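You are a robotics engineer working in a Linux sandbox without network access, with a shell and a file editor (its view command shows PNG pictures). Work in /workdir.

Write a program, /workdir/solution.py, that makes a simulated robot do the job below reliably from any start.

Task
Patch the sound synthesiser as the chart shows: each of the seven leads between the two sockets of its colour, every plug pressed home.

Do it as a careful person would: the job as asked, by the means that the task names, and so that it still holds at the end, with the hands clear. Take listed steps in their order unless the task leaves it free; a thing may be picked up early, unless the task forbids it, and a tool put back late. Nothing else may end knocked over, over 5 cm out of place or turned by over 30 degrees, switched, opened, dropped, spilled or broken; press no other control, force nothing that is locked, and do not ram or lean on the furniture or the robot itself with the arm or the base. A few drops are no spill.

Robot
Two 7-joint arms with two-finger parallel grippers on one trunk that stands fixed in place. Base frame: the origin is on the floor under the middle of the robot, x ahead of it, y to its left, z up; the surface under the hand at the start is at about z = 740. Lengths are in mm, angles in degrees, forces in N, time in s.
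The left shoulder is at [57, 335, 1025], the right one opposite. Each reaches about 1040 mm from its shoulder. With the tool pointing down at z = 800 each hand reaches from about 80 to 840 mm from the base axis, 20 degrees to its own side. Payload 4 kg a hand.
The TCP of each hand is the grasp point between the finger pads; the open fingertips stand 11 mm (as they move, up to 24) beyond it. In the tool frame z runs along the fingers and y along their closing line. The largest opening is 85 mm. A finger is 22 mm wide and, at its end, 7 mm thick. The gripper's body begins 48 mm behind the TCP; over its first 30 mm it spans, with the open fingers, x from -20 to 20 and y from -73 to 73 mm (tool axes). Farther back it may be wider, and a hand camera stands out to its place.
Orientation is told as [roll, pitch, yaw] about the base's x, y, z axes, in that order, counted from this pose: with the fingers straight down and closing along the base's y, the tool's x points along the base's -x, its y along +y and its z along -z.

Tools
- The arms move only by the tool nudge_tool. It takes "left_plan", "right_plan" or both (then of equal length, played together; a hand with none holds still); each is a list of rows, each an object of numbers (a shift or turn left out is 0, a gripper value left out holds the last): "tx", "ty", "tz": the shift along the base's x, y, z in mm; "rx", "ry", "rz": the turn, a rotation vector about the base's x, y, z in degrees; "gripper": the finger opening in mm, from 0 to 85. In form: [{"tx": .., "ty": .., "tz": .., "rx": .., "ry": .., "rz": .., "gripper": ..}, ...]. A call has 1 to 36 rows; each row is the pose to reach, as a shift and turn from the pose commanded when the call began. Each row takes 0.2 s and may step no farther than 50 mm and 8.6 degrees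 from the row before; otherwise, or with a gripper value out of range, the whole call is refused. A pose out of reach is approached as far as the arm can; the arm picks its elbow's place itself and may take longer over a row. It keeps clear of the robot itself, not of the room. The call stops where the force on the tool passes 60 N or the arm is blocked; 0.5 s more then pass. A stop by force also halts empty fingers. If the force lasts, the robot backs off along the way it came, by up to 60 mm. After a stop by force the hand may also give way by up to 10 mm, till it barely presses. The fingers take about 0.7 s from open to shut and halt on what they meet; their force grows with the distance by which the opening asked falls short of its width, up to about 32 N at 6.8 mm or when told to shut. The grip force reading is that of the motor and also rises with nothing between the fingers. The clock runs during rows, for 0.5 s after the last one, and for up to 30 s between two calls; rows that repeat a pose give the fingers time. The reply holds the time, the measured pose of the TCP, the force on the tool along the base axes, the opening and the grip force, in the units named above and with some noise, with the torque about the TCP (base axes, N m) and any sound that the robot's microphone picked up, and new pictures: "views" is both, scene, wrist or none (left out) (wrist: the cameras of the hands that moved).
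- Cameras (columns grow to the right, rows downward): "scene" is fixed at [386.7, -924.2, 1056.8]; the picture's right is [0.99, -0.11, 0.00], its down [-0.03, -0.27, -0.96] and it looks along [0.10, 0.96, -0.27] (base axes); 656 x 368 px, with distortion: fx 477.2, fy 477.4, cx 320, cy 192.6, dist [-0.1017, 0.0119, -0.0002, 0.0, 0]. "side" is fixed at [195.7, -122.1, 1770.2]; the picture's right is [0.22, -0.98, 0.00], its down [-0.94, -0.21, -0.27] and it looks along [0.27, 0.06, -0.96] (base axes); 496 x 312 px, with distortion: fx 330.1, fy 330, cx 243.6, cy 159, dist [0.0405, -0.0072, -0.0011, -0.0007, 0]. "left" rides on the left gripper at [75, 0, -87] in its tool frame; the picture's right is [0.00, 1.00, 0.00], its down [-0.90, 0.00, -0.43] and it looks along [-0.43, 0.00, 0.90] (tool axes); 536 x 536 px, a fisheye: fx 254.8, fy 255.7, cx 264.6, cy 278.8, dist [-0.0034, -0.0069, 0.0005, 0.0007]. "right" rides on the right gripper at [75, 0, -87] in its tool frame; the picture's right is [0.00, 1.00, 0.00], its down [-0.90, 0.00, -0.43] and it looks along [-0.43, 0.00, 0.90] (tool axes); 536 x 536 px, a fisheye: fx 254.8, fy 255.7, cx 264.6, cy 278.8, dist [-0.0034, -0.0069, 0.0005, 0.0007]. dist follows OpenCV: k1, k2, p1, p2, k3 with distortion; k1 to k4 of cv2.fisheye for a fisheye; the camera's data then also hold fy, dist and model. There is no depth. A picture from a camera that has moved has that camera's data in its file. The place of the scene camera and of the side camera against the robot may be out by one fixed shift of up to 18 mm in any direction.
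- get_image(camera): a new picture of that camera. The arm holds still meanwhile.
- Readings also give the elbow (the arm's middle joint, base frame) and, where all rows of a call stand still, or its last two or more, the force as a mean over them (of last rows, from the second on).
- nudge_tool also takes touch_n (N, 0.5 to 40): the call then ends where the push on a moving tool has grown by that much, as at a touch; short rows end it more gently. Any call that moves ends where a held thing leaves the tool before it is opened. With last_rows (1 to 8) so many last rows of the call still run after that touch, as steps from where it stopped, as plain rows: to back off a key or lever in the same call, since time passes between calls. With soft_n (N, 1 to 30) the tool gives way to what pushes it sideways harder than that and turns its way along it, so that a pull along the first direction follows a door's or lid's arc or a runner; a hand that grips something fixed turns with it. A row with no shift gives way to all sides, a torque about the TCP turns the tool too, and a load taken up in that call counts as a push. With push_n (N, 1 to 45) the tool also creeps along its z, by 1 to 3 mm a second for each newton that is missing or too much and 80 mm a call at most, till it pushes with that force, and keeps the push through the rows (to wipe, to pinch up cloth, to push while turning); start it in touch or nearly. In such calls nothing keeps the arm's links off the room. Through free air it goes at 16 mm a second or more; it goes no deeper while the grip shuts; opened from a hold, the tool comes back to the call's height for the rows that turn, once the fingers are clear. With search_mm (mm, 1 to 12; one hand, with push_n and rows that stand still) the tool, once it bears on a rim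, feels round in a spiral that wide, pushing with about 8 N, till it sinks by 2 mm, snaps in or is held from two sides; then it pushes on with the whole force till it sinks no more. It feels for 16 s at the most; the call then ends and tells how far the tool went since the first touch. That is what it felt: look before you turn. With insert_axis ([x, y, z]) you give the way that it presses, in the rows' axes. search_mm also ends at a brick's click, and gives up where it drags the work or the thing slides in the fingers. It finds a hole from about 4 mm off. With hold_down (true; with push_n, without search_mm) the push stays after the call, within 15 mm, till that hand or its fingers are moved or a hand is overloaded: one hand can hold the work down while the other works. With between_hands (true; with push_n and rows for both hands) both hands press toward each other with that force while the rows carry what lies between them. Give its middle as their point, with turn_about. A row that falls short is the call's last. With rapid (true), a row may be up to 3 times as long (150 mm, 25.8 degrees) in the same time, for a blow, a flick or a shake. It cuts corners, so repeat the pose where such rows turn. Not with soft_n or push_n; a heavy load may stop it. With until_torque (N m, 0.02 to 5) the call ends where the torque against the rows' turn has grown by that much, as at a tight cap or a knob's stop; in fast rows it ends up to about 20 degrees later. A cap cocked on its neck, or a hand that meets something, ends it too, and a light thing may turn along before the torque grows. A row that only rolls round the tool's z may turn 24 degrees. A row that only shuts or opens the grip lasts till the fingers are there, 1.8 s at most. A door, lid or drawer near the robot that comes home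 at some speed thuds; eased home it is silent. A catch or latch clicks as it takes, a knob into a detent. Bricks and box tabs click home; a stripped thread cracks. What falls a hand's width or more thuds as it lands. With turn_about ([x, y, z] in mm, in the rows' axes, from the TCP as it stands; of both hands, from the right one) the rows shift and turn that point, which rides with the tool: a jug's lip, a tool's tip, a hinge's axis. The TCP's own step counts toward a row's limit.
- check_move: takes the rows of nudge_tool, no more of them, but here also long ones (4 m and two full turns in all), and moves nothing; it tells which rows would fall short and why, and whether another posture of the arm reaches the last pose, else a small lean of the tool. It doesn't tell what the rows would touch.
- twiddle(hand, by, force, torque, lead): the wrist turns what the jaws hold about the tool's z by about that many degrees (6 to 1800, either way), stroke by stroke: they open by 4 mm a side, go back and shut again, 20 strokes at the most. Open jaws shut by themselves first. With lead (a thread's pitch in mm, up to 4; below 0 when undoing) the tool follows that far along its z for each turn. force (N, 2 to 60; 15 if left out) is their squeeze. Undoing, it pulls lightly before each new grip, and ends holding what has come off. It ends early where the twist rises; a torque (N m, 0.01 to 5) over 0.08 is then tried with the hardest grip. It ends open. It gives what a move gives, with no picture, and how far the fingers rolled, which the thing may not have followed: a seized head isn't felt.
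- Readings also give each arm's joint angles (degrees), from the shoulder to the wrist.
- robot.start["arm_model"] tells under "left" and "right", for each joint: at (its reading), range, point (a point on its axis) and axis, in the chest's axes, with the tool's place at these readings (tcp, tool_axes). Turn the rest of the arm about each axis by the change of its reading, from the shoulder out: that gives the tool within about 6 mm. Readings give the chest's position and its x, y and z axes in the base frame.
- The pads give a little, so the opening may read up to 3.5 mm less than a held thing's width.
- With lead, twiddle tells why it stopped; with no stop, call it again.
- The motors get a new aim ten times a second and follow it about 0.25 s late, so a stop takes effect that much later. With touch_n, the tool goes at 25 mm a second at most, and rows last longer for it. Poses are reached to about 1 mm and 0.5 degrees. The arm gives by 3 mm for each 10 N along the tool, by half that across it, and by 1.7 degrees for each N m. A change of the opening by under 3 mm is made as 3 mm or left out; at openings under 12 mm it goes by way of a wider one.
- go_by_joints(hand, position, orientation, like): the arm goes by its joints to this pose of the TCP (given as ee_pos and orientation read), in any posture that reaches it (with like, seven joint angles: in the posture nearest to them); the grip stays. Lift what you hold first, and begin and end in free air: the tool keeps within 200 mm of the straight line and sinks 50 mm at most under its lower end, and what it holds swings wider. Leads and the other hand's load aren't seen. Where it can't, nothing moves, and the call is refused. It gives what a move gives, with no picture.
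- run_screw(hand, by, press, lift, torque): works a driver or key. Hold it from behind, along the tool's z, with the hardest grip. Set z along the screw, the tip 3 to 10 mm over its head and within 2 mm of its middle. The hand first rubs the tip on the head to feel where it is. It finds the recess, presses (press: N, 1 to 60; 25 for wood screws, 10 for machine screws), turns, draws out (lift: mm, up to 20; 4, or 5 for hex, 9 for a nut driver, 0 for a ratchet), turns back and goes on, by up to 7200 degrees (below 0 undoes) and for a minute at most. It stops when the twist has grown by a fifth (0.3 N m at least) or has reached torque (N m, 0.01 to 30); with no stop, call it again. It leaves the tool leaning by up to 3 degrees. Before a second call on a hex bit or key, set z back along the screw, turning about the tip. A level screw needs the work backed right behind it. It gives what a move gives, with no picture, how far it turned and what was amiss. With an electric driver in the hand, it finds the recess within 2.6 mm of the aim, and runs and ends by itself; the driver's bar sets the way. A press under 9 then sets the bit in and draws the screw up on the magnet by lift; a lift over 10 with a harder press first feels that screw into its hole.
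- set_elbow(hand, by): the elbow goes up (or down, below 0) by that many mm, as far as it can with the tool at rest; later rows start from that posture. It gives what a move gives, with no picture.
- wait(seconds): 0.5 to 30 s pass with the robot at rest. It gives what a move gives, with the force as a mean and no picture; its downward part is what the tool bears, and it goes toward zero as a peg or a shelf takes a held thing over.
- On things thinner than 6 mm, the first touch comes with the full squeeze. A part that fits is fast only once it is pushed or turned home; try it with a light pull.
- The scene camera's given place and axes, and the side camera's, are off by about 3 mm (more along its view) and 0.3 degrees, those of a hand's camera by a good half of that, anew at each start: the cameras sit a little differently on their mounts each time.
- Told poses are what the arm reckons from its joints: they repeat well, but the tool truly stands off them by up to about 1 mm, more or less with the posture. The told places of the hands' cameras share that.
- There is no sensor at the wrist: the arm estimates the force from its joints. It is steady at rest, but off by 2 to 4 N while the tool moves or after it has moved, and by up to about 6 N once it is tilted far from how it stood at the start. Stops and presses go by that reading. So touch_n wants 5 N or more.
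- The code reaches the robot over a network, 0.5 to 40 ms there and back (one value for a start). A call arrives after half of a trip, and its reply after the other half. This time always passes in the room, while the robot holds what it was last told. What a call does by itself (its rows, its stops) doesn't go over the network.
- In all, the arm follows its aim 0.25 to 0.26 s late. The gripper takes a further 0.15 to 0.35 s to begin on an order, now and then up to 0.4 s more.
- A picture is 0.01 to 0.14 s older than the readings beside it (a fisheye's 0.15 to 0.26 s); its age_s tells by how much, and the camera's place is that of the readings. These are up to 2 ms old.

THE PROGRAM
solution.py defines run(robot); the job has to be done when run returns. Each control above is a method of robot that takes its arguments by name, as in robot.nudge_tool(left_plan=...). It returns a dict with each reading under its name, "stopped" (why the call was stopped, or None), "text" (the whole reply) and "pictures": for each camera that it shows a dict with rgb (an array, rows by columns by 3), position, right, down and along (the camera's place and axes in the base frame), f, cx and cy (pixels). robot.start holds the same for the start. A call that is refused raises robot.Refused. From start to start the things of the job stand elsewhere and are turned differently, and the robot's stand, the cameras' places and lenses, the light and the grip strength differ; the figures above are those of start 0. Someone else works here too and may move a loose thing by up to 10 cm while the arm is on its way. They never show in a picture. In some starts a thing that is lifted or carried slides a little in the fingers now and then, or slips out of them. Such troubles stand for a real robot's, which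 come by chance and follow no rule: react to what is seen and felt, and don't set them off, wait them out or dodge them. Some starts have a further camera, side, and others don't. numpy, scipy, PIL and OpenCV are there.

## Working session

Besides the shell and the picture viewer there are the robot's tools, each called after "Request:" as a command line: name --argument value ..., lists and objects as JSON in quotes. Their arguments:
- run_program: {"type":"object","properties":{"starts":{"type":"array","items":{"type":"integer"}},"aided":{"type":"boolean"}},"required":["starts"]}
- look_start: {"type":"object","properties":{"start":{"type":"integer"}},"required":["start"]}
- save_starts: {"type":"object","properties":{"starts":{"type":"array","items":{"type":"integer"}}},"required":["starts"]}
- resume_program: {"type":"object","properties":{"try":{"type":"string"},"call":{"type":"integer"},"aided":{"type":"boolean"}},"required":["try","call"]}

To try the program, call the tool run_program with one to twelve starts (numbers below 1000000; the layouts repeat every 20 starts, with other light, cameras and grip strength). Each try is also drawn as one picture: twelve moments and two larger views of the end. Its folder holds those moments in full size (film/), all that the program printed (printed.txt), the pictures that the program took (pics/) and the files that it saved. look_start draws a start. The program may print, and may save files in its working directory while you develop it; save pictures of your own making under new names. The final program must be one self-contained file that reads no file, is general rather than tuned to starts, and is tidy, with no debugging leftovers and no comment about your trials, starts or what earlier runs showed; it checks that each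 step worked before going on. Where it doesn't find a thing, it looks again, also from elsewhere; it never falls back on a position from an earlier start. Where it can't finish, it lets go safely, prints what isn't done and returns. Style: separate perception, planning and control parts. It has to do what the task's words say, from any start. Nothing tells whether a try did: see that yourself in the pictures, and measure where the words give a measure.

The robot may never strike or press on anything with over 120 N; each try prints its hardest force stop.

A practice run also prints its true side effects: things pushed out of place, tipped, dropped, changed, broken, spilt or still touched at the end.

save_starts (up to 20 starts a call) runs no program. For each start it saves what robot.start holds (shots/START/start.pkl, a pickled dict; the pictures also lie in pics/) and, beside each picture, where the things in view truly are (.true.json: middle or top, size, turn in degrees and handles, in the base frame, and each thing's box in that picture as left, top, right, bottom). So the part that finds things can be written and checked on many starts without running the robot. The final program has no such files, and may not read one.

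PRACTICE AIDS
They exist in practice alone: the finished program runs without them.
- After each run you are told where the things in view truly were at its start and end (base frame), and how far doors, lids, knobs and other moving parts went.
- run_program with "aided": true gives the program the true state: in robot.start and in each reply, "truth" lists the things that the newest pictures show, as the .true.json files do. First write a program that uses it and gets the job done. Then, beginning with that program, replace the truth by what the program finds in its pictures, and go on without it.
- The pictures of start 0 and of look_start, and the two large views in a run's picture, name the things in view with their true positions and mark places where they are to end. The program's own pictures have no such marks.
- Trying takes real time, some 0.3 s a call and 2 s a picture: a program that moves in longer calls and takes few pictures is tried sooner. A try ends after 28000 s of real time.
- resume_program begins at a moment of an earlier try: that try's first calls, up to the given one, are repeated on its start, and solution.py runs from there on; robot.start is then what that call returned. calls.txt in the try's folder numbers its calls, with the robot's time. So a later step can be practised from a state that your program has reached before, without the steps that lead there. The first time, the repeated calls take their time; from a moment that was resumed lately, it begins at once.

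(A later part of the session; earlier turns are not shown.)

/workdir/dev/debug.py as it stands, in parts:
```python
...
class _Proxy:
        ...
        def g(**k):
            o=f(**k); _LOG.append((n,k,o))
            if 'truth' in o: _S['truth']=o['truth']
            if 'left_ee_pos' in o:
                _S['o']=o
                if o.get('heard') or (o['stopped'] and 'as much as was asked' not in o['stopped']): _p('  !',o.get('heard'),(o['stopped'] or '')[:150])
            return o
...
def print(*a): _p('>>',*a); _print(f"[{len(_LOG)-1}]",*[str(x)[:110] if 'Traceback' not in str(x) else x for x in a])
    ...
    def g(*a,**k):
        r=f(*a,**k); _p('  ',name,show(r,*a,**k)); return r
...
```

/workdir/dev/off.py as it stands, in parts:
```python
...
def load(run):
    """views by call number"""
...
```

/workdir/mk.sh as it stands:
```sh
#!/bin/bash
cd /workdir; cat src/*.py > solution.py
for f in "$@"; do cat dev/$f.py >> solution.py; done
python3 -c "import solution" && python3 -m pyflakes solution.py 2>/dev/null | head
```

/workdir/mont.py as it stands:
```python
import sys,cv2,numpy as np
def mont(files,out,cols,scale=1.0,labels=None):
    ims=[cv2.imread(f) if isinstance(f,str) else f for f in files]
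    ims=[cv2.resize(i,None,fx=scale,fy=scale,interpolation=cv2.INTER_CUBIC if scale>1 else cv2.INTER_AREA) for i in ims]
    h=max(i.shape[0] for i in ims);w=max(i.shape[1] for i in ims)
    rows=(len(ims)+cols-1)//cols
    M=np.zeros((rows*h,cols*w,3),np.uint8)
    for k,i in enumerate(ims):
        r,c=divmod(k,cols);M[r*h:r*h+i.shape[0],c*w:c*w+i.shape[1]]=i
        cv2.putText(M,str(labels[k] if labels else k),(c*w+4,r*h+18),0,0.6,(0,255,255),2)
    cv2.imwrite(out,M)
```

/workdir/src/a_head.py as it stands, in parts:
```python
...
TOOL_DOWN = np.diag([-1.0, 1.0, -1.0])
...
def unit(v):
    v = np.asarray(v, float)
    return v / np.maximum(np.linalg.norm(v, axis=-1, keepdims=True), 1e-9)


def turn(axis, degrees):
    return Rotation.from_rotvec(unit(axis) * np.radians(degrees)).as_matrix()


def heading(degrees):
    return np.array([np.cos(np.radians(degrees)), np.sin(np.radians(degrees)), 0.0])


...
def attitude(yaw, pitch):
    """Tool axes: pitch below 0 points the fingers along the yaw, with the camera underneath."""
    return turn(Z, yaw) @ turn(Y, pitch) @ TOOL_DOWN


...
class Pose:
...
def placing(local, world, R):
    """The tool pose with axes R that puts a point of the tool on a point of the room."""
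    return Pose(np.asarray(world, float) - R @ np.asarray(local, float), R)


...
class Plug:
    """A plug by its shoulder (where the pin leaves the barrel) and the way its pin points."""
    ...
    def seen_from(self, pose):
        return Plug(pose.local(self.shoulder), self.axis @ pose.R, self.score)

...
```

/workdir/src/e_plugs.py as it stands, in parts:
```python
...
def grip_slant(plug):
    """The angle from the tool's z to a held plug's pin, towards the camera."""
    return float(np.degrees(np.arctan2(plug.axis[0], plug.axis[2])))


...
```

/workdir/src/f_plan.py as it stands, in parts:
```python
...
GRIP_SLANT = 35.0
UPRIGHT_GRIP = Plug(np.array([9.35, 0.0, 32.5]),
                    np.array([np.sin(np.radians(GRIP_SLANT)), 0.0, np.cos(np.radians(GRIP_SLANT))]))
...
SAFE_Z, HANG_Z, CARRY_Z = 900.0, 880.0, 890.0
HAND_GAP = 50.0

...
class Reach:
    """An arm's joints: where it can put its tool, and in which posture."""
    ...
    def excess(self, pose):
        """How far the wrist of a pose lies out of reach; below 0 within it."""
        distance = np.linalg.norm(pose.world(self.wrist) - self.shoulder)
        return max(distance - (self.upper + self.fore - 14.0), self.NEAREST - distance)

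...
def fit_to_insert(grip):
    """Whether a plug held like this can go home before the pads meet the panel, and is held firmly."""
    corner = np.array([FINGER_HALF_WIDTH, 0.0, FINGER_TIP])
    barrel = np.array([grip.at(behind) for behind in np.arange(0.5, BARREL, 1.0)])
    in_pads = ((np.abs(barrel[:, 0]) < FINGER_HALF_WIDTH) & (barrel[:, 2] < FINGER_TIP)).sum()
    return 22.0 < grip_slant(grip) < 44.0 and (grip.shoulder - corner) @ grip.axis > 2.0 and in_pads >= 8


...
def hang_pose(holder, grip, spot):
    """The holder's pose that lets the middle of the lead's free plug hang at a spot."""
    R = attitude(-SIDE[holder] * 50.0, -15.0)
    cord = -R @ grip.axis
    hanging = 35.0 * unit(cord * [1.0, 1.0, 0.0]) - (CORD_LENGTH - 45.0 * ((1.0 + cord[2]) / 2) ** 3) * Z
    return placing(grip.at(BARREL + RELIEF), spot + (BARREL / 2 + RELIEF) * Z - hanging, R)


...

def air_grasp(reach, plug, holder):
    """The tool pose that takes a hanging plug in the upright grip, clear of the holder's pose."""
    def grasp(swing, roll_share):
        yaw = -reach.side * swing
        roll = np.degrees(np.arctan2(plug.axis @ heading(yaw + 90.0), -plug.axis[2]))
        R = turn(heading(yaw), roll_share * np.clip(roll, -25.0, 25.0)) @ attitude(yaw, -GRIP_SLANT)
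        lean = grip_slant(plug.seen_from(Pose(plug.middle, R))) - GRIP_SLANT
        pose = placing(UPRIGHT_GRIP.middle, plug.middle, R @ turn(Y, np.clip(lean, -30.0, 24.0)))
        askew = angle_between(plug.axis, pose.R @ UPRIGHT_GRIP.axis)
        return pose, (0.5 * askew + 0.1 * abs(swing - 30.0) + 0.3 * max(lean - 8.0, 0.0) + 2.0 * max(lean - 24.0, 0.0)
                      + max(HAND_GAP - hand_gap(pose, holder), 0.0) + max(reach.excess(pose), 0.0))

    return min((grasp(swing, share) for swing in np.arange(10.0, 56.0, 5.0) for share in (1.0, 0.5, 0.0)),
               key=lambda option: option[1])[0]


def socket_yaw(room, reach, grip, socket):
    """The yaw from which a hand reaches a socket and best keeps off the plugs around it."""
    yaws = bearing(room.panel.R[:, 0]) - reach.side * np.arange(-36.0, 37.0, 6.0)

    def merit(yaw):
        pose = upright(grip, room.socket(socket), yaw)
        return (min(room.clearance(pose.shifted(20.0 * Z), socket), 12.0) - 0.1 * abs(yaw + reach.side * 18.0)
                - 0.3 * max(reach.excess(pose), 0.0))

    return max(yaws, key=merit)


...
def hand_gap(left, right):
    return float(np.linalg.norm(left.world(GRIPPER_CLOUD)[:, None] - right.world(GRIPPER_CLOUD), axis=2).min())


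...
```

```bash
cd /workdir && python3 - <<'E'
s=open('src/f_plan.py').read()
a=s.index('def air_grasp('); b=s.index('def socket_yaw(')
s=s[:a]+'''def air_grasp(reach, plug, holder):
    """The tool pose that takes a hanging plug nearly in the upright grip, clear of the holder's pose."""
    def grasp(swing, roll_share, steepest):
        yaw = -reach.side * swing
        roll = np.degrees(np.arctan2(plug.axis @ heading(yaw + 90.0), -plug.axis[2]))
        followed = roll_share * np.clip(roll, -25.0, 25.0)
        R = turn(heading(yaw), followed) @ attitude(yaw, -GRIP_SLANT)
        lean = grip_slant(plug.seen_from(Pose(plug.middle, R))) - GRIP_SLANT
        pitched = np.clip(lean, -30.0, steepest)
        pose = placing(UPRIGHT_GRIP.middle, plug.middle, R @ turn(Y, pitched))
        return pose, (0.5 * abs(roll - followed) + 0.7 * abs(lean - pitched) + 3.0 * max(abs(lean - pitched) - 9.0, 0.0)
                      + 0.1 * abs(swing - 30.0) + 0.2 * max(pitched - 8.0, 0.0)
                      + max(HAND_GAP - hand_gap(pose, holder), 0.0) + max(reach.excess(pose), 0.0))

    options = itertools.product(np.arange(6.0, 55.0, 6.0), (1.0, 0.5, 0.0), (24.0, 18.0, 12.0, 6.0))
    return min((grasp(*option) for option in options), key=lambda choice: choice[1])[0]


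'''+s[b:]
s=s.replace("22.0 < grip_slant(grip) < 44.0","22.0 < grip_slant(grip) < 48.0").replace("HAND_GAP = 50.0","HAND_GAP = 45.0")
open('src/f_plan.py','w').write(s)
E
python3 - <<'E'
exec(open('/workdir/dev/off.py').read())
st=pickle.load(open('shots/0/start.pkl','rb')); R=Reach('left',st['arm_model']['left'],np.array(st['chest position']))
spot=np.array([420,-200,880.]); H=hang_pose('right',UPRIGHT_GRIP,spot)
for t in (22,38):
 for b in (45,90,112,135,157,180):
    ax=unit(np.tan(np.radians(t))*heading(b)-Z); p=Plug(spot+(13+t*.8)*ax*[1,1,0]-13*Z,ax); g=air_grasp(R,p,H); l=p.seen_from(g)
    print(t,b,l.axis,round(grip_slant(l)),Rotation.from_matrix(g.R@TOOL_DOWN.T).as_euler('xyz',degrees=True),round(hand_gap(g,H)),fit_to_insert(l))
E
./mk.sh debug
```

```text
22 45 [ 0.57 -0.    0.82] 35 [ 27.19 -37.29 -47.29] 101 True
22 90 [0.57 0.   0.82] 35 [ 23.59 -26.31 -28.95] 48 True
22 112 [0.66 0.   0.75] 41 [ 20.96 -27.37 -21.98] 47 True
22 135 [0.7  0.   0.71] 45 [ -3.93 -22.95 -52.47] 61 True
22 157 [ 0.57 -0.    0.82] 35 [-10.03 -14.93 -45.39] 47 True
22 180 [0.57 0.   0.82] 35 [-11.87 -15.74 -26.74] 45 True
38 45 [0.57 0.1  0.81] 35 [ 41.28 -50.17 -39.99] 136 True
38 90 [0.56 0.21 0.8 ] 35 [ 27.73 -24.71 -24.39] 51 True
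38 112 [0.68 0.13 0.72] 43 [ 26.87 -20.74 -22.17] 42 True
38 135 [0.71 0.02 0.7 ] 46 [ 25.99 -15.37 -13.36] 34 True
38 157 [0.68 0.   0.73] 43 [-22.29 -10.2  -49.85] 85 True
38 180 [ 0.58 -0.08  0.81] 35 [-25.41  -9.96 -43.3 ] 87 True
```

Request:
run_program --starts '[0,5,7,12]' --aided true

```text
start 0: the program ran to its end; ended at 2456 s after 1638 calls; force stops 0; side effects: none; picture: runs/014_start0/film.png
truly, at the start (base frame, mm): red patch lead middle [713.0, 309.0, 742.0]; red plug middle [663.0, 217.0, 746.0], turned 163.0 degrees; red plug middle [703.0, 205.0, 746.0], turned -17.0 degrees; yellow patch lead middle [485.0, -284.0, 742.0]; yellow plug middle [406.0, -216.0, 746.0], turned -142.0 degrees; yellow plug middle [439.0, -191.0, 746.0], turned -142.0 degrees; green patch lead middle [504.0, 291.0, 742.0]; green plug middle [437.0, 211.0, 746.0], turned -28.0 degrees; green plug middle [474.0, 191.0, 746.0], turned -29.0 degrees; blue patch lead middle [586.0, -404.0, 742.0]; blue plug middle [597.0, -300.0, 746.0], turned -18.0 degrees; blue plug middle [637.0, -313.0, 746.0], turned -18.0 degrees; orange patch lead middle [368.0, -31.0, 742.0]; orange plug middle [386.0, 72.0, 746.0], turned -22.0 degrees; orange plug middle [425.0, 56.0, 746.0], turned -22.0 degrees; purple patch lead middle [587.0, 324.0, 742.0]
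truly, at the end (base frame, mm): red patch lead middle [485.0, 232.0, 757.0]; red plug middle [463.0, 210.0, 747.0], turned 11.0 degrees; red plug middle [439.0, 186.0, 746.0], turned -12.0 degrees; yellow patch lead middle [607.0, 5.0, 811.0]; yellow plug middle [581.0, -32.0, 795.0], turned 176.0 degrees; yellow plug middle [546.0, 21.0, 795.0], turned -111.0 degrees; green patch lead middle [532.0, -78.0, 809.0]; green plug middle [550.0, -141.0, 795.0], turned -42.0 degrees; green plug middle [512.0, 20.0, 797.0], turned 6.0 degrees; blue patch lead middle [597.0, -8.0, 813.0]; blue plug middle [548.0, -87.0, 795.0], turned -18.0 degrees; blue plug middle [544.0, 75.0, 795.0], turned -136.0 degrees; orange patch lead middle [608.0, -43.0, 821.0]; orange plug middle [582.0, -86.0, 795.0], turned 0.0 degrees; orange plug middle [547.0, -33.0, 795.0], turned -99.0 degrees; purple patch lead middle [586.0, -124.0, 818.0]
lug hangs from the lead
[1270] red lead: the plug isn't where it was
[1277] red lead: the plug isn't where it was
[1284] red lead: the plug isn't where it was
[1291] red lead: the plug isn't where it was
[1298] red lead: the plug isn't where it was
[1305] red lead: the plug isn't where it was
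[1312] red lead: the plug isn't where it was
[1319] red lead: the plug isn't where it was
[1326] red lead: the plug isn't where it was
[1333] red lead: the plug isn't where it was
[1340] red lead: the plug isn't where it was
[1347] red lead: the plug isn't where it was
[1354] red lead: the plug isn't where it was
[1361] red lead: the plug isn't where it was
[1368] red lead: the plug isn't where it was
[1375] red lead: the plug isn't where it was
[1382] red lead: the plug isn't where it was
[1389] red lead: the plug isn't where it was
[1396] red lead: the plug isn't where it was
[1403] red lead: the plug isn't where it was
[1410] red lead: the plug isn't where it was
[1417] red lead: the plug isn't where it was
[1424] red lead: the plug isn't where it was
[1431] white lead: the plug isn't where it was
[1438] white lead: the plug isn't where it was
[1445] white lead: the plug isn't where it was
[1452] white lead: the plug isn't where it was
[1459] white lead: the plug isn't where it was
[1466] white lead: the plug isn't where it was
[1473] white lead: the plug isn't where it was
[1480] white lead: the plug isn't where it was
[1487] white lead: the plug isn't where it was
[1494] white lead: the plug isn't where it was
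[1501] white lead: the plug isn't where it was
[1508] white lead: the plug isn't where it was
[1515] white lead: the plug isn't where it was
[1522] white lead: the plug isn't where it was
[1529] white lead: the plug isn't where it was
[1536] white lead: the plug isn't where it was
[1543] white lead: the plug isn't where it was
[1550] white lead: the plug isn't where it was
[1557] white lead: the plug isn't where it was
[1564] white lead: the plug isn't where it was
[1571] white lead: the plug isn't where it was
[1578] white lead: the plug isn't where it was
[1585] white lead: the plug isn't where it was
[1592] white lead: the plug isn't where it was
[1599] white lead: the plug isn't where it was
[1606] white lead: the plug isn't where it was
[1613] white lead: the plug isn't where it was
[1620] white lead: the plug isn't where it was
[1627] white lead: the plug isn't where it was
[1634] white lead: the plug isn't where it was
[1638] Not patched: red, white

start 5: the program ran to its end; ended at 331 s after 257 calls; force stops 1, the hardest at 60 N; side effects: red patch lead is still touched; picture: runs/014_start5/film.png
truly, at the start (base frame, mm): red patch lead middle [480.0, 235.0, 743.0]; red plug middle [532.0, 140.0, 746.0], turned 73.0 degrees; red plug middle [563.0, 175.0, 746.0], turned 132.0 degrees; yellow patch lead middle [417.0, -344.0, 742.0]; yellow plug middle [355.0, -261.0, 746.0], turned -155.0 degrees; yellow plug middle [393.0, -243.0, 746.0], turned -155.0 degrees; green patch lead middle [312.0, 262.0, 742.0]; green plug middle [278.0, 164.0, 746.0], turned -7.0 degrees; green plug middle [320.0, 158.0, 746.0], turned -7.0 degrees; blue patch lead middle [589.0, -440.0, 742.0]; blue plug middle [557.0, -341.0, 746.0],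 turned 6.0 degrees; blue plug middle [599.0, -336.0, 746.0], turned 6.0 degrees; orange patch lead middle [379.0, -184.0, 742.0]; orange plug middle [354.0, -108.0, 746.0], turned -141.0 degrees; orange plug middle [386.0, -82.0, 746.0], turned 40.0 degrees; purple patch lead middle [495.0, 222.0, 744.0]
truly, at the end (base frame, mm): red patch lead middle [433.0, -248.0, 899.0]; red plug middle [515.0, -300.0, 793.0], turned 2.0 degrees; red plug middle [453.0, -288.0, 964.0], turned 122.0 degrees; yellow patch lead middle [398.0, -370.0, 742.0]; yellow plug middle [359.0, -267.0, 746.0], turned -166.0 degrees; yellow plug middle [390.0, -275.0, 746.0], turned -159.0 degrees; green patch lead middle [312.0, 262.0, 742.0]; green plug middle [278.0, 164.0, 746.0], turned -7.0 degrees; green plug middle [320.0, 158.0, 746.0], turned -7.0 degrees; blue patch lead middle [595.0, -450.0, 742.0]; blue plug middle [555.0, -362.0, 746.0], turned 6.0 degrees; blue plug middle [599.0, -337.0, 746.0], turned 7.0 degrees; orange patch lead middle [379.0, -183.0, 742.0]; orange plug middle [354.0, -108.0, 746.0], turned -141.0 degrees; orange plug middle [385.0, -81.0, 746.0], turned 40.0 degrees; purple patch lead middle [468.0, 229.0, 742.0]
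[58] red lead: the pin didn't go into its socket
[65] red lead: the pin didn't go into its socket
[73] red lead: the pin didn't go into its socket
[80] red lead: the pin didn't go into its socket
[89] red lead: the pin didn't go into its socket
[97] red lead: the pin didn't go into its socket
[105] red lead: the pin didn't go into its socket
[112] red lead: the pin didn't go into its socket
[119] red lead: the pin didn't go into its socket
[127] red lead: the pin didn't go into its socket
[136] red lead: the pin didn't go into its socket
[143] red lead: the pin didn't go into its socket
[151] red lead: the pin didn't go into its socket
[158] red lead: the pin didn't go into its socket
[167] red lead: the pin didn't go into its socket
[174] red lead: the pin didn't go into its socket
[181] red lead: the pin didn't go into its socket
[189] red lead: the pin didn't go into its socket
[198] red lead: the pin didn't go into its socket
[205] red lead: the pin didn't go into its socket
[212] red lead: the pin didn't go into its socket
[219] red lead: the pin didn't go into its socket
[226] red lead: the pin didn't go into its socket
[234] red lead: the pin didn't go into its socket
[243] red lead: the pin didn't go into its socket
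[252] red lead: the pin didn't go into its socket
[253] Stopped: stopped in row 12 (right hand): the force on the tool passed its limit at 60 N (the readings are from
[257] Not patched: red, yellow, orange, blue, purple, green, white

start 7: the program ran to its end; ended at 332 s after 245 calls; force stops 1, the hardest at 60 N; side effects: synth box was pushed out of place; synth box is still touched; red patch b is still touched; red patch lead is still touched; picture: runs/014_start7/film.png
truly, at the start (base frame, mm): red patch lead middle [632.0, 403.0, 742.0]; red plug middle [579.0, 314.0, 746.0], turned 161.0 degrees; red plug middle [619.0, 300.0, 746.0], turned -19.0 degrees; yellow patch lead middle [402.0, -215.0, 743.0]; yellow plug middle [371.0, -115.0, 746.0], turned -178.0 degrees; yellow plug middle [413.0, -114.0, 746.0], turned 1.0 degrees; green patch lead middle [357.0, 371.0, 743.0]; green plug middle [363.0, 270.0, 746.0], turned 167.0 degrees; green plug middle [404.0, 274.0, 746.0], turned -163.0 degrees; blue patch lead middle [556.0, -329.0, 742.0]; blue plug middle [556.0, -225.0, 746.0], turned -12.0 degrees; blue plug middle [597.0, -233.0, 746.0], turned -12.0 degrees; orange patch lead middle [370.0, -39.0, 742.0]; orange plug middle [331.0, 60.0, 746.0], turned -178.0 degrees; orange plug middle [372.0, 62.0, 746.0], turned 3.0 degrees; purple patch lead middle [363.0, 286.0, 742.0]
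truly, at the end (base frame, mm): red patch lead middle [487.0, -216.0, 812.0]; red plug middle [432.0, -157.0, 807.0], turned -128.0 degrees; red plug middle [450.0, -216.0, 807.0], turned 96.0 degrees; yellow patch lead middle [364.0, -250.0, 744.0]; yellow plug middle [370.0, -131.0, 746.0], turned -12.0 degrees; yellow plug middle [402.0, -175.0, 745.0], turned -10.0 degrees; green patch lead middle [357.0, 371.0, 743.0]; green plug middle [363.0, 270.0, 746.0], turned 167.0 degrees; green plug middle [404.0, 274.0, 746.0], turned -163.0 degrees; blue patch lead middle [599.0, -435.0, 743.0]; blue plug middle [655.0, -447.0, 746.0], turned 142.0 degrees; blue plug middle [711.0, -365.0, 746.0], turned 112.0 degrees; orange patch lead middle [370.0, -39.0, 742.0]; orange plug middle [331.0, 60.0, 746.0], turned -178.0 degrees; orange plug middle [372.0, 62.0, 746.0], turned 3.0 degrees; purple patch lead middle [363.0, 286.0, 742.0]
[55] red lead: the pin didn't go into its socket
[62] red lead: the pin didn't go into its socket
[69] red lead: the pin didn't go into its socket
[76] red lead: the pin didn't go into its socket
[84] red lead: the pin didn't go into its socket
[91] red lead: the pin didn't go into its socket
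[99] red lead: the pin didn't go into its socket
[107] red lead: the pin didn't go into its socket
[114] red lead: the pin didn't go into its socket
[121] red lead: the pin didn't go into its socket
[128] red lead: the pin didn't go into its socket
[135] red lead: the pin didn't go into its socket
[142] red lead: the pin didn't go into its socket
[149] red lead: the pin didn't go into its socket
[156] red lead: the pin didn't go into its socket
[163] red lead: the pin didn't go into its socket
[170] red lead: the pin didn't go into its socket
[179] red lead: the pin didn't go into its socket
[188] red lead: the pin didn't go into its socket
[197] red lead: the pin didn't go into its socket
[204] red lead: the pin didn't go into its socket
[211] red lead: the pin didn't go into its socket
[220] red lead: the pin didn't go into its socket
[227] red lead: the pin didn't go into its socket
[234] red lead: the pin didn't go into its socket
[243] red lead: the pin didn't go into its socket
[244] Stopped: the right hand fell short by 26 mm and 2 degrees
[245] Stopped: stopped in row 16 (right hand): the force on the tool passed its limit at 60 N (the readings are from
[245] Not patched: red, yellow, orange, blue, purple, green, white

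start 12: the program ran to its end; ended at 433 s after 337 calls; force stops 2, the hardest at 60 N; side effects: yellow patch a is still touched; red patch lead is still touched; yellow patch lead is still touched; orange patch lead is still touched; picture: runs/014_start12/film.png
truly, at the start (base frame, mm): red patch lead middle [462.0, 359.0, 742.0]; red plug middle [477.0, 256.0, 746.0], turned -160.0 degrees; red plug middle [516.0, 270.0, 746.0], turned 20.0 degrees; yellow patch lead middle [440.0, -350.0, 744.0]; yellow plug middle [389.0, -260.0, 746.0], turned 15.0 degrees; yellow plug middle [428.0, -245.0, 746.0], turned 8.0 degrees; green patch lead middle [252.0, 341.0, 743.0]; green plug middle [233.0, 238.0, 746.0], turned 49.0 degrees; green plug middle [275.0, 239.0, 746.0], turned 1.0 degrees; blue patch lead middle [472.0, -325.0, 742.0]; blue plug middle [486.0, -220.0, 746.0], turned 159.0 degrees; blue plug middle [525.0, -237.0, 746.0], turned -18.0 degrees; orange patch lead middle [216.0, -137.0, 742.0]; orange plug middle [256.0, -40.0, 746.0], turned -35.0 degrees; orange plug middle [291.0, -64.0, 746.0], turned -35.0 degrees; purple patch lead middle [213.0, 247.0, 742.0]
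truly, at the end (base frame, mm): red patch lead middle [419.0, -192.0, 809.0]; red plug middle [390.0, -86.0, 797.0], turned -138.0 degrees; red plug middle [363.0, -286.0, 757.0], turned 146.0 degrees; yellow patch lead middle [398.0, -257.0, 801.0]; yellow plug middle [373.0, -253.0, 794.0], turned 62.0 degrees; yellow plug middle [499.0, -241.0, 791.0], turned 70.0 degrees; green patch lead middle [252.0, 341.0, 743.0]; green plug middle [233.0, 238.0, 746.0], turned 49.0 degrees; green plug middle [275.0, 239.0, 746.0], turned 1.0 degrees; blue patch lead middle [500.0, -433.0, 742.0]; blue plug middle [587.0, -385.0, 746.0], turned -69.0 degrees; blue plug middle [596.0, -394.0, 746.0], turned -52.0 degrees; orange patch lead middle [212.0, -141.0, 742.0]; orange plug middle [256.0, -41.0, 746.0], turned -34.0 degrees; orange plug middle [279.0, -73.0, 746.0], turned -27.0 degrees; purple patch lead middle [213.0, 247.0, 742.0]
n't go into its socket
[110] red lead: the pin didn't go into its socket
[119] red lead: the pin didn't go into its socket
[128] red lead: the pin didn't go into its socket
[137] red lead: the pin didn't go into its socket
[146] red lead: the pin didn't go into its socket
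[153] red lead: the pin didn't go into its socket
[160] red lead: the pin didn't go into its socket
[168] red lead: the pin didn't go into its socket
[175] red lead: the pin didn't go into its socket
[183] red lead: the pin didn't go into its socket
[190] red lead: the pin didn't go into its socket
[197] red lead: the pin didn't go into its socket
[204] red lead: the pin didn't go into its socket
[211] red lead: the pin didn't go into its socket
[218] red lead: the pin didn't go into its socket
[227] red lead: the pin didn't go into its socket
[235] red lead: the pin didn't go into its socket
[243] red lead: the pin didn't go into its socket
[274] yellow lead: the panel isn't to be seen
[276] yellow lead: the panel isn't to be seen
[278] yellow lead: the panel isn't to be seen
[280] yellow lead: the panel isn't to be seen
[282] yellow lead: the panel isn't to be seen
[284] yellow lead: the panel isn't to be seen
[286] yellow lead: the panel isn't to be seen
[288] yellow lead: the panel isn't to be seen
[290] yellow lead: the panel isn't to be seen
[292] yellow lead: the panel isn't to be seen
[294] yellow lead: the panel isn't to be seen
[296] yellow lead: the panel isn't to be seen
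[298] yellow lead: the panel isn't to be seen
[299] yellow lead: stopped in row 1 (left hand): the held thing left the tool; the commanded pose is now the measure
[305] yellow lead: the hanging plug doesn't keep still
[313] yellow lead: the panel isn't to be seen
[315] yellow lead: the panel isn't to be seen
[317] yellow lead: the panel isn't to be seen
[319] yellow lead: the panel isn't to be seen
[321] yellow lead: the panel isn't to be seen
[323] yellow lead: the panel isn't to be seen
[325] yellow lead: the panel isn't to be seen
[327] yellow lead: the panel isn't to be seen
[329] yellow lead: the panel isn't to be seen
[331] yellow lead: the panel isn't to be seen
[333] yellow lead: the panel isn't to be seen
[336] Stopped: stopped in row 17 (right hand): the force on the tool passed its limit at 60 N (the readings are from
[337] Stopped: stopped in row 16 (right hand): the force on the tool passed its limit at 60 N (the readings are from
[337] Not patched: red, yellow, orange, blue, purple, green, white
```

```bash
cd /workdir; grep -v "read_chart\|hanging_plug 1" runs/014_start5/trace.txt | cut -c1-170 | sed -n '1,45p'
```

```text
[2|19]    take_posture right [-42  40 -72  86  38  82 149]
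[4|22] survey ['red', 'yellow', 'orange', 'blue', 'purple', 'green', 'white']
[7|25] pick_up red
[14|37]    close_on left w 11.2 f 34.6 [14.5  0.  19.3] 90 at [530.1 143.4 745.5]
[15|40] hand_over red left
[17|43]    take_posture left [ -3  34 -44  74  23  81  10]
[19|45]    take_posture right [-56  35 -92 112  45  66 128]
[24|56]    hanging_plug 2 0.91 off [-12.5 -21.8  -6.1] tilt 3 err [ 6.6  2.1 -3.1] tilt 3/127
[24|56]    air_grasp gap 110 rpy [  3. -34.  28.]
[26|59]    close_on right w 11.2 f 34.5 [ 9.2  0.  32.5] 35 at [419.7  57.  873.9]
[26|59] hand_over red right
[33|71]    hanging_plug 2 0.97 off [-18.3  33.    5.7] tilt 17 err [ 0.2 -0.1 -0.7] tilt 17/168
[33|71]    air_grasp gap 46 rpy [ -7. -19. -34.]
[35|75]    close_on left w 11.2 f 34.9 [10.4 -0.  32.3] 36 at [ 410.1 -263.3  872.1]
[35|75] plug_in red left (0, 0)
[37|78]    held_plug 1 0.87 [10.4 -0.  32.3] 35.5 -> [10.9 -0.1 32.9] 35.5 tilt 0.1 err [ 1.2  0.8 -1.6] tilt 0/-171
[37|78]    aim [-1.5  1.3  0. ] viewfit [ 1.4 -0.4 -1. ]
[42|82]    held_plug 1 0.85 [12.1  0.  30. ] 35.5 -> [12.1  0.4 30.1] 35.0 tilt 0.5 err [-1.5  1.3  0.4] tilt 0/-171
[42|82]    aim [-1.7  1.6  0. ] viewfit [ 1.7 -0.5 -1.1]
[45|86]    enter fwd/left/z [-0.1  0.4 -8.2] F [0.2, 4.2, 8.5] search False err [-1.4  1.6  0.2] tilt 1/-171
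[46|89]   ! snap 
[47|89]    press 20.0 [  0.1   0.2 -14.4] True
[50|92]    standing_plug red (0, 0) h 0.5 m 0.94
[50|92] plug_in red right (1, 0)
[52|95]    held_plug 1 0.95 [ 9.2  0.  32.5] 34.9 -> [ 9.6  0.2 32.7] 35.4 tilt 0.6 err [ 5.9  3.  -3.6] tilt 2/119
[52|95]    aim [-1.2 -0.1  0. ] viewfit [ 1.   0.4 -0.7]
[55|98]    enter fwd/left/z [-0.9 -0.1 -3.7] F [-1.5, -1.3, 2.9] search False err [ 6.8  2.2 -3.4] tilt 2/119
[57|102]    press 20.0 [-0.9 -0.3 -4. ] False
[58|102] >> red lead: the pin didn't go into its socket
[58|102] plug_in red right (1, 0)
[60|103]    held_plug 1 0.92 [ 9.6  0.2 32.7] 35.4 -> [10.1 -0.1 33.7] 34.9 tilt 0.4 err [ 6.   2.3 -4.5] tilt 2/119
[60|103]    aim [-1.2  0.2  0. ] viewfit [ 0.9  0.3 -0.7]
[62|107]    enter fwd/left/z [ 0.   0.7 -5. ] F [-1.9, -1.1, 2.4] search False err [ 6.3  2.5 -4.6] tilt 2/119
[64|110]    press 20.0 [-0.1  0.7 -5.5] False
[65|111] >> red lead: the pin didn't go into its socket
[65|111] plug_in red right (1, 0)
[67|112]    held_plug 1 0.93 [10.1 -0.1 33.7] 34.9 -> [ 9.9 -0.1 33.5] 34.6 tilt 0.2 err [ 6.2  2.2 -4.4] tilt 2/119
[67|112]    aim [-1.   0.3  0. ] viewfit [ 0.8  0.3 -0.6]
[70|116]    enter fwd/left/z [-0.2  0.5 -4.5] F [-1.6, -1.0, 2.3] search False err [ 6.3  2.3 -4.2] tilt 3/119
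[72|119]    press 20.0 [-0.6  0.5 -4.8] False
[73|120] >> red lead: the pin didn't go into its socket
[73|120] plug_in red right (1, 0)
[75|121]    held_plug 1 0.92 [ 9.9 -0.1 33.5] 34.6 -> [ 9.8  0.  33. ] 35.6 tilt 0.7 err [ 6.1  2.9 -3.7] tilt 2/120
[75|121]    aim [-1.   0.7  0. ] viewfit [ 0.8  0.3 -0.6]
[77|124]    enter fwd/left/z [ 0.3  0.4 -4.1] F [-2.3, -0.9, 2.0] search False err [ 7.   2.8 -3.8] tilt 2/119
```

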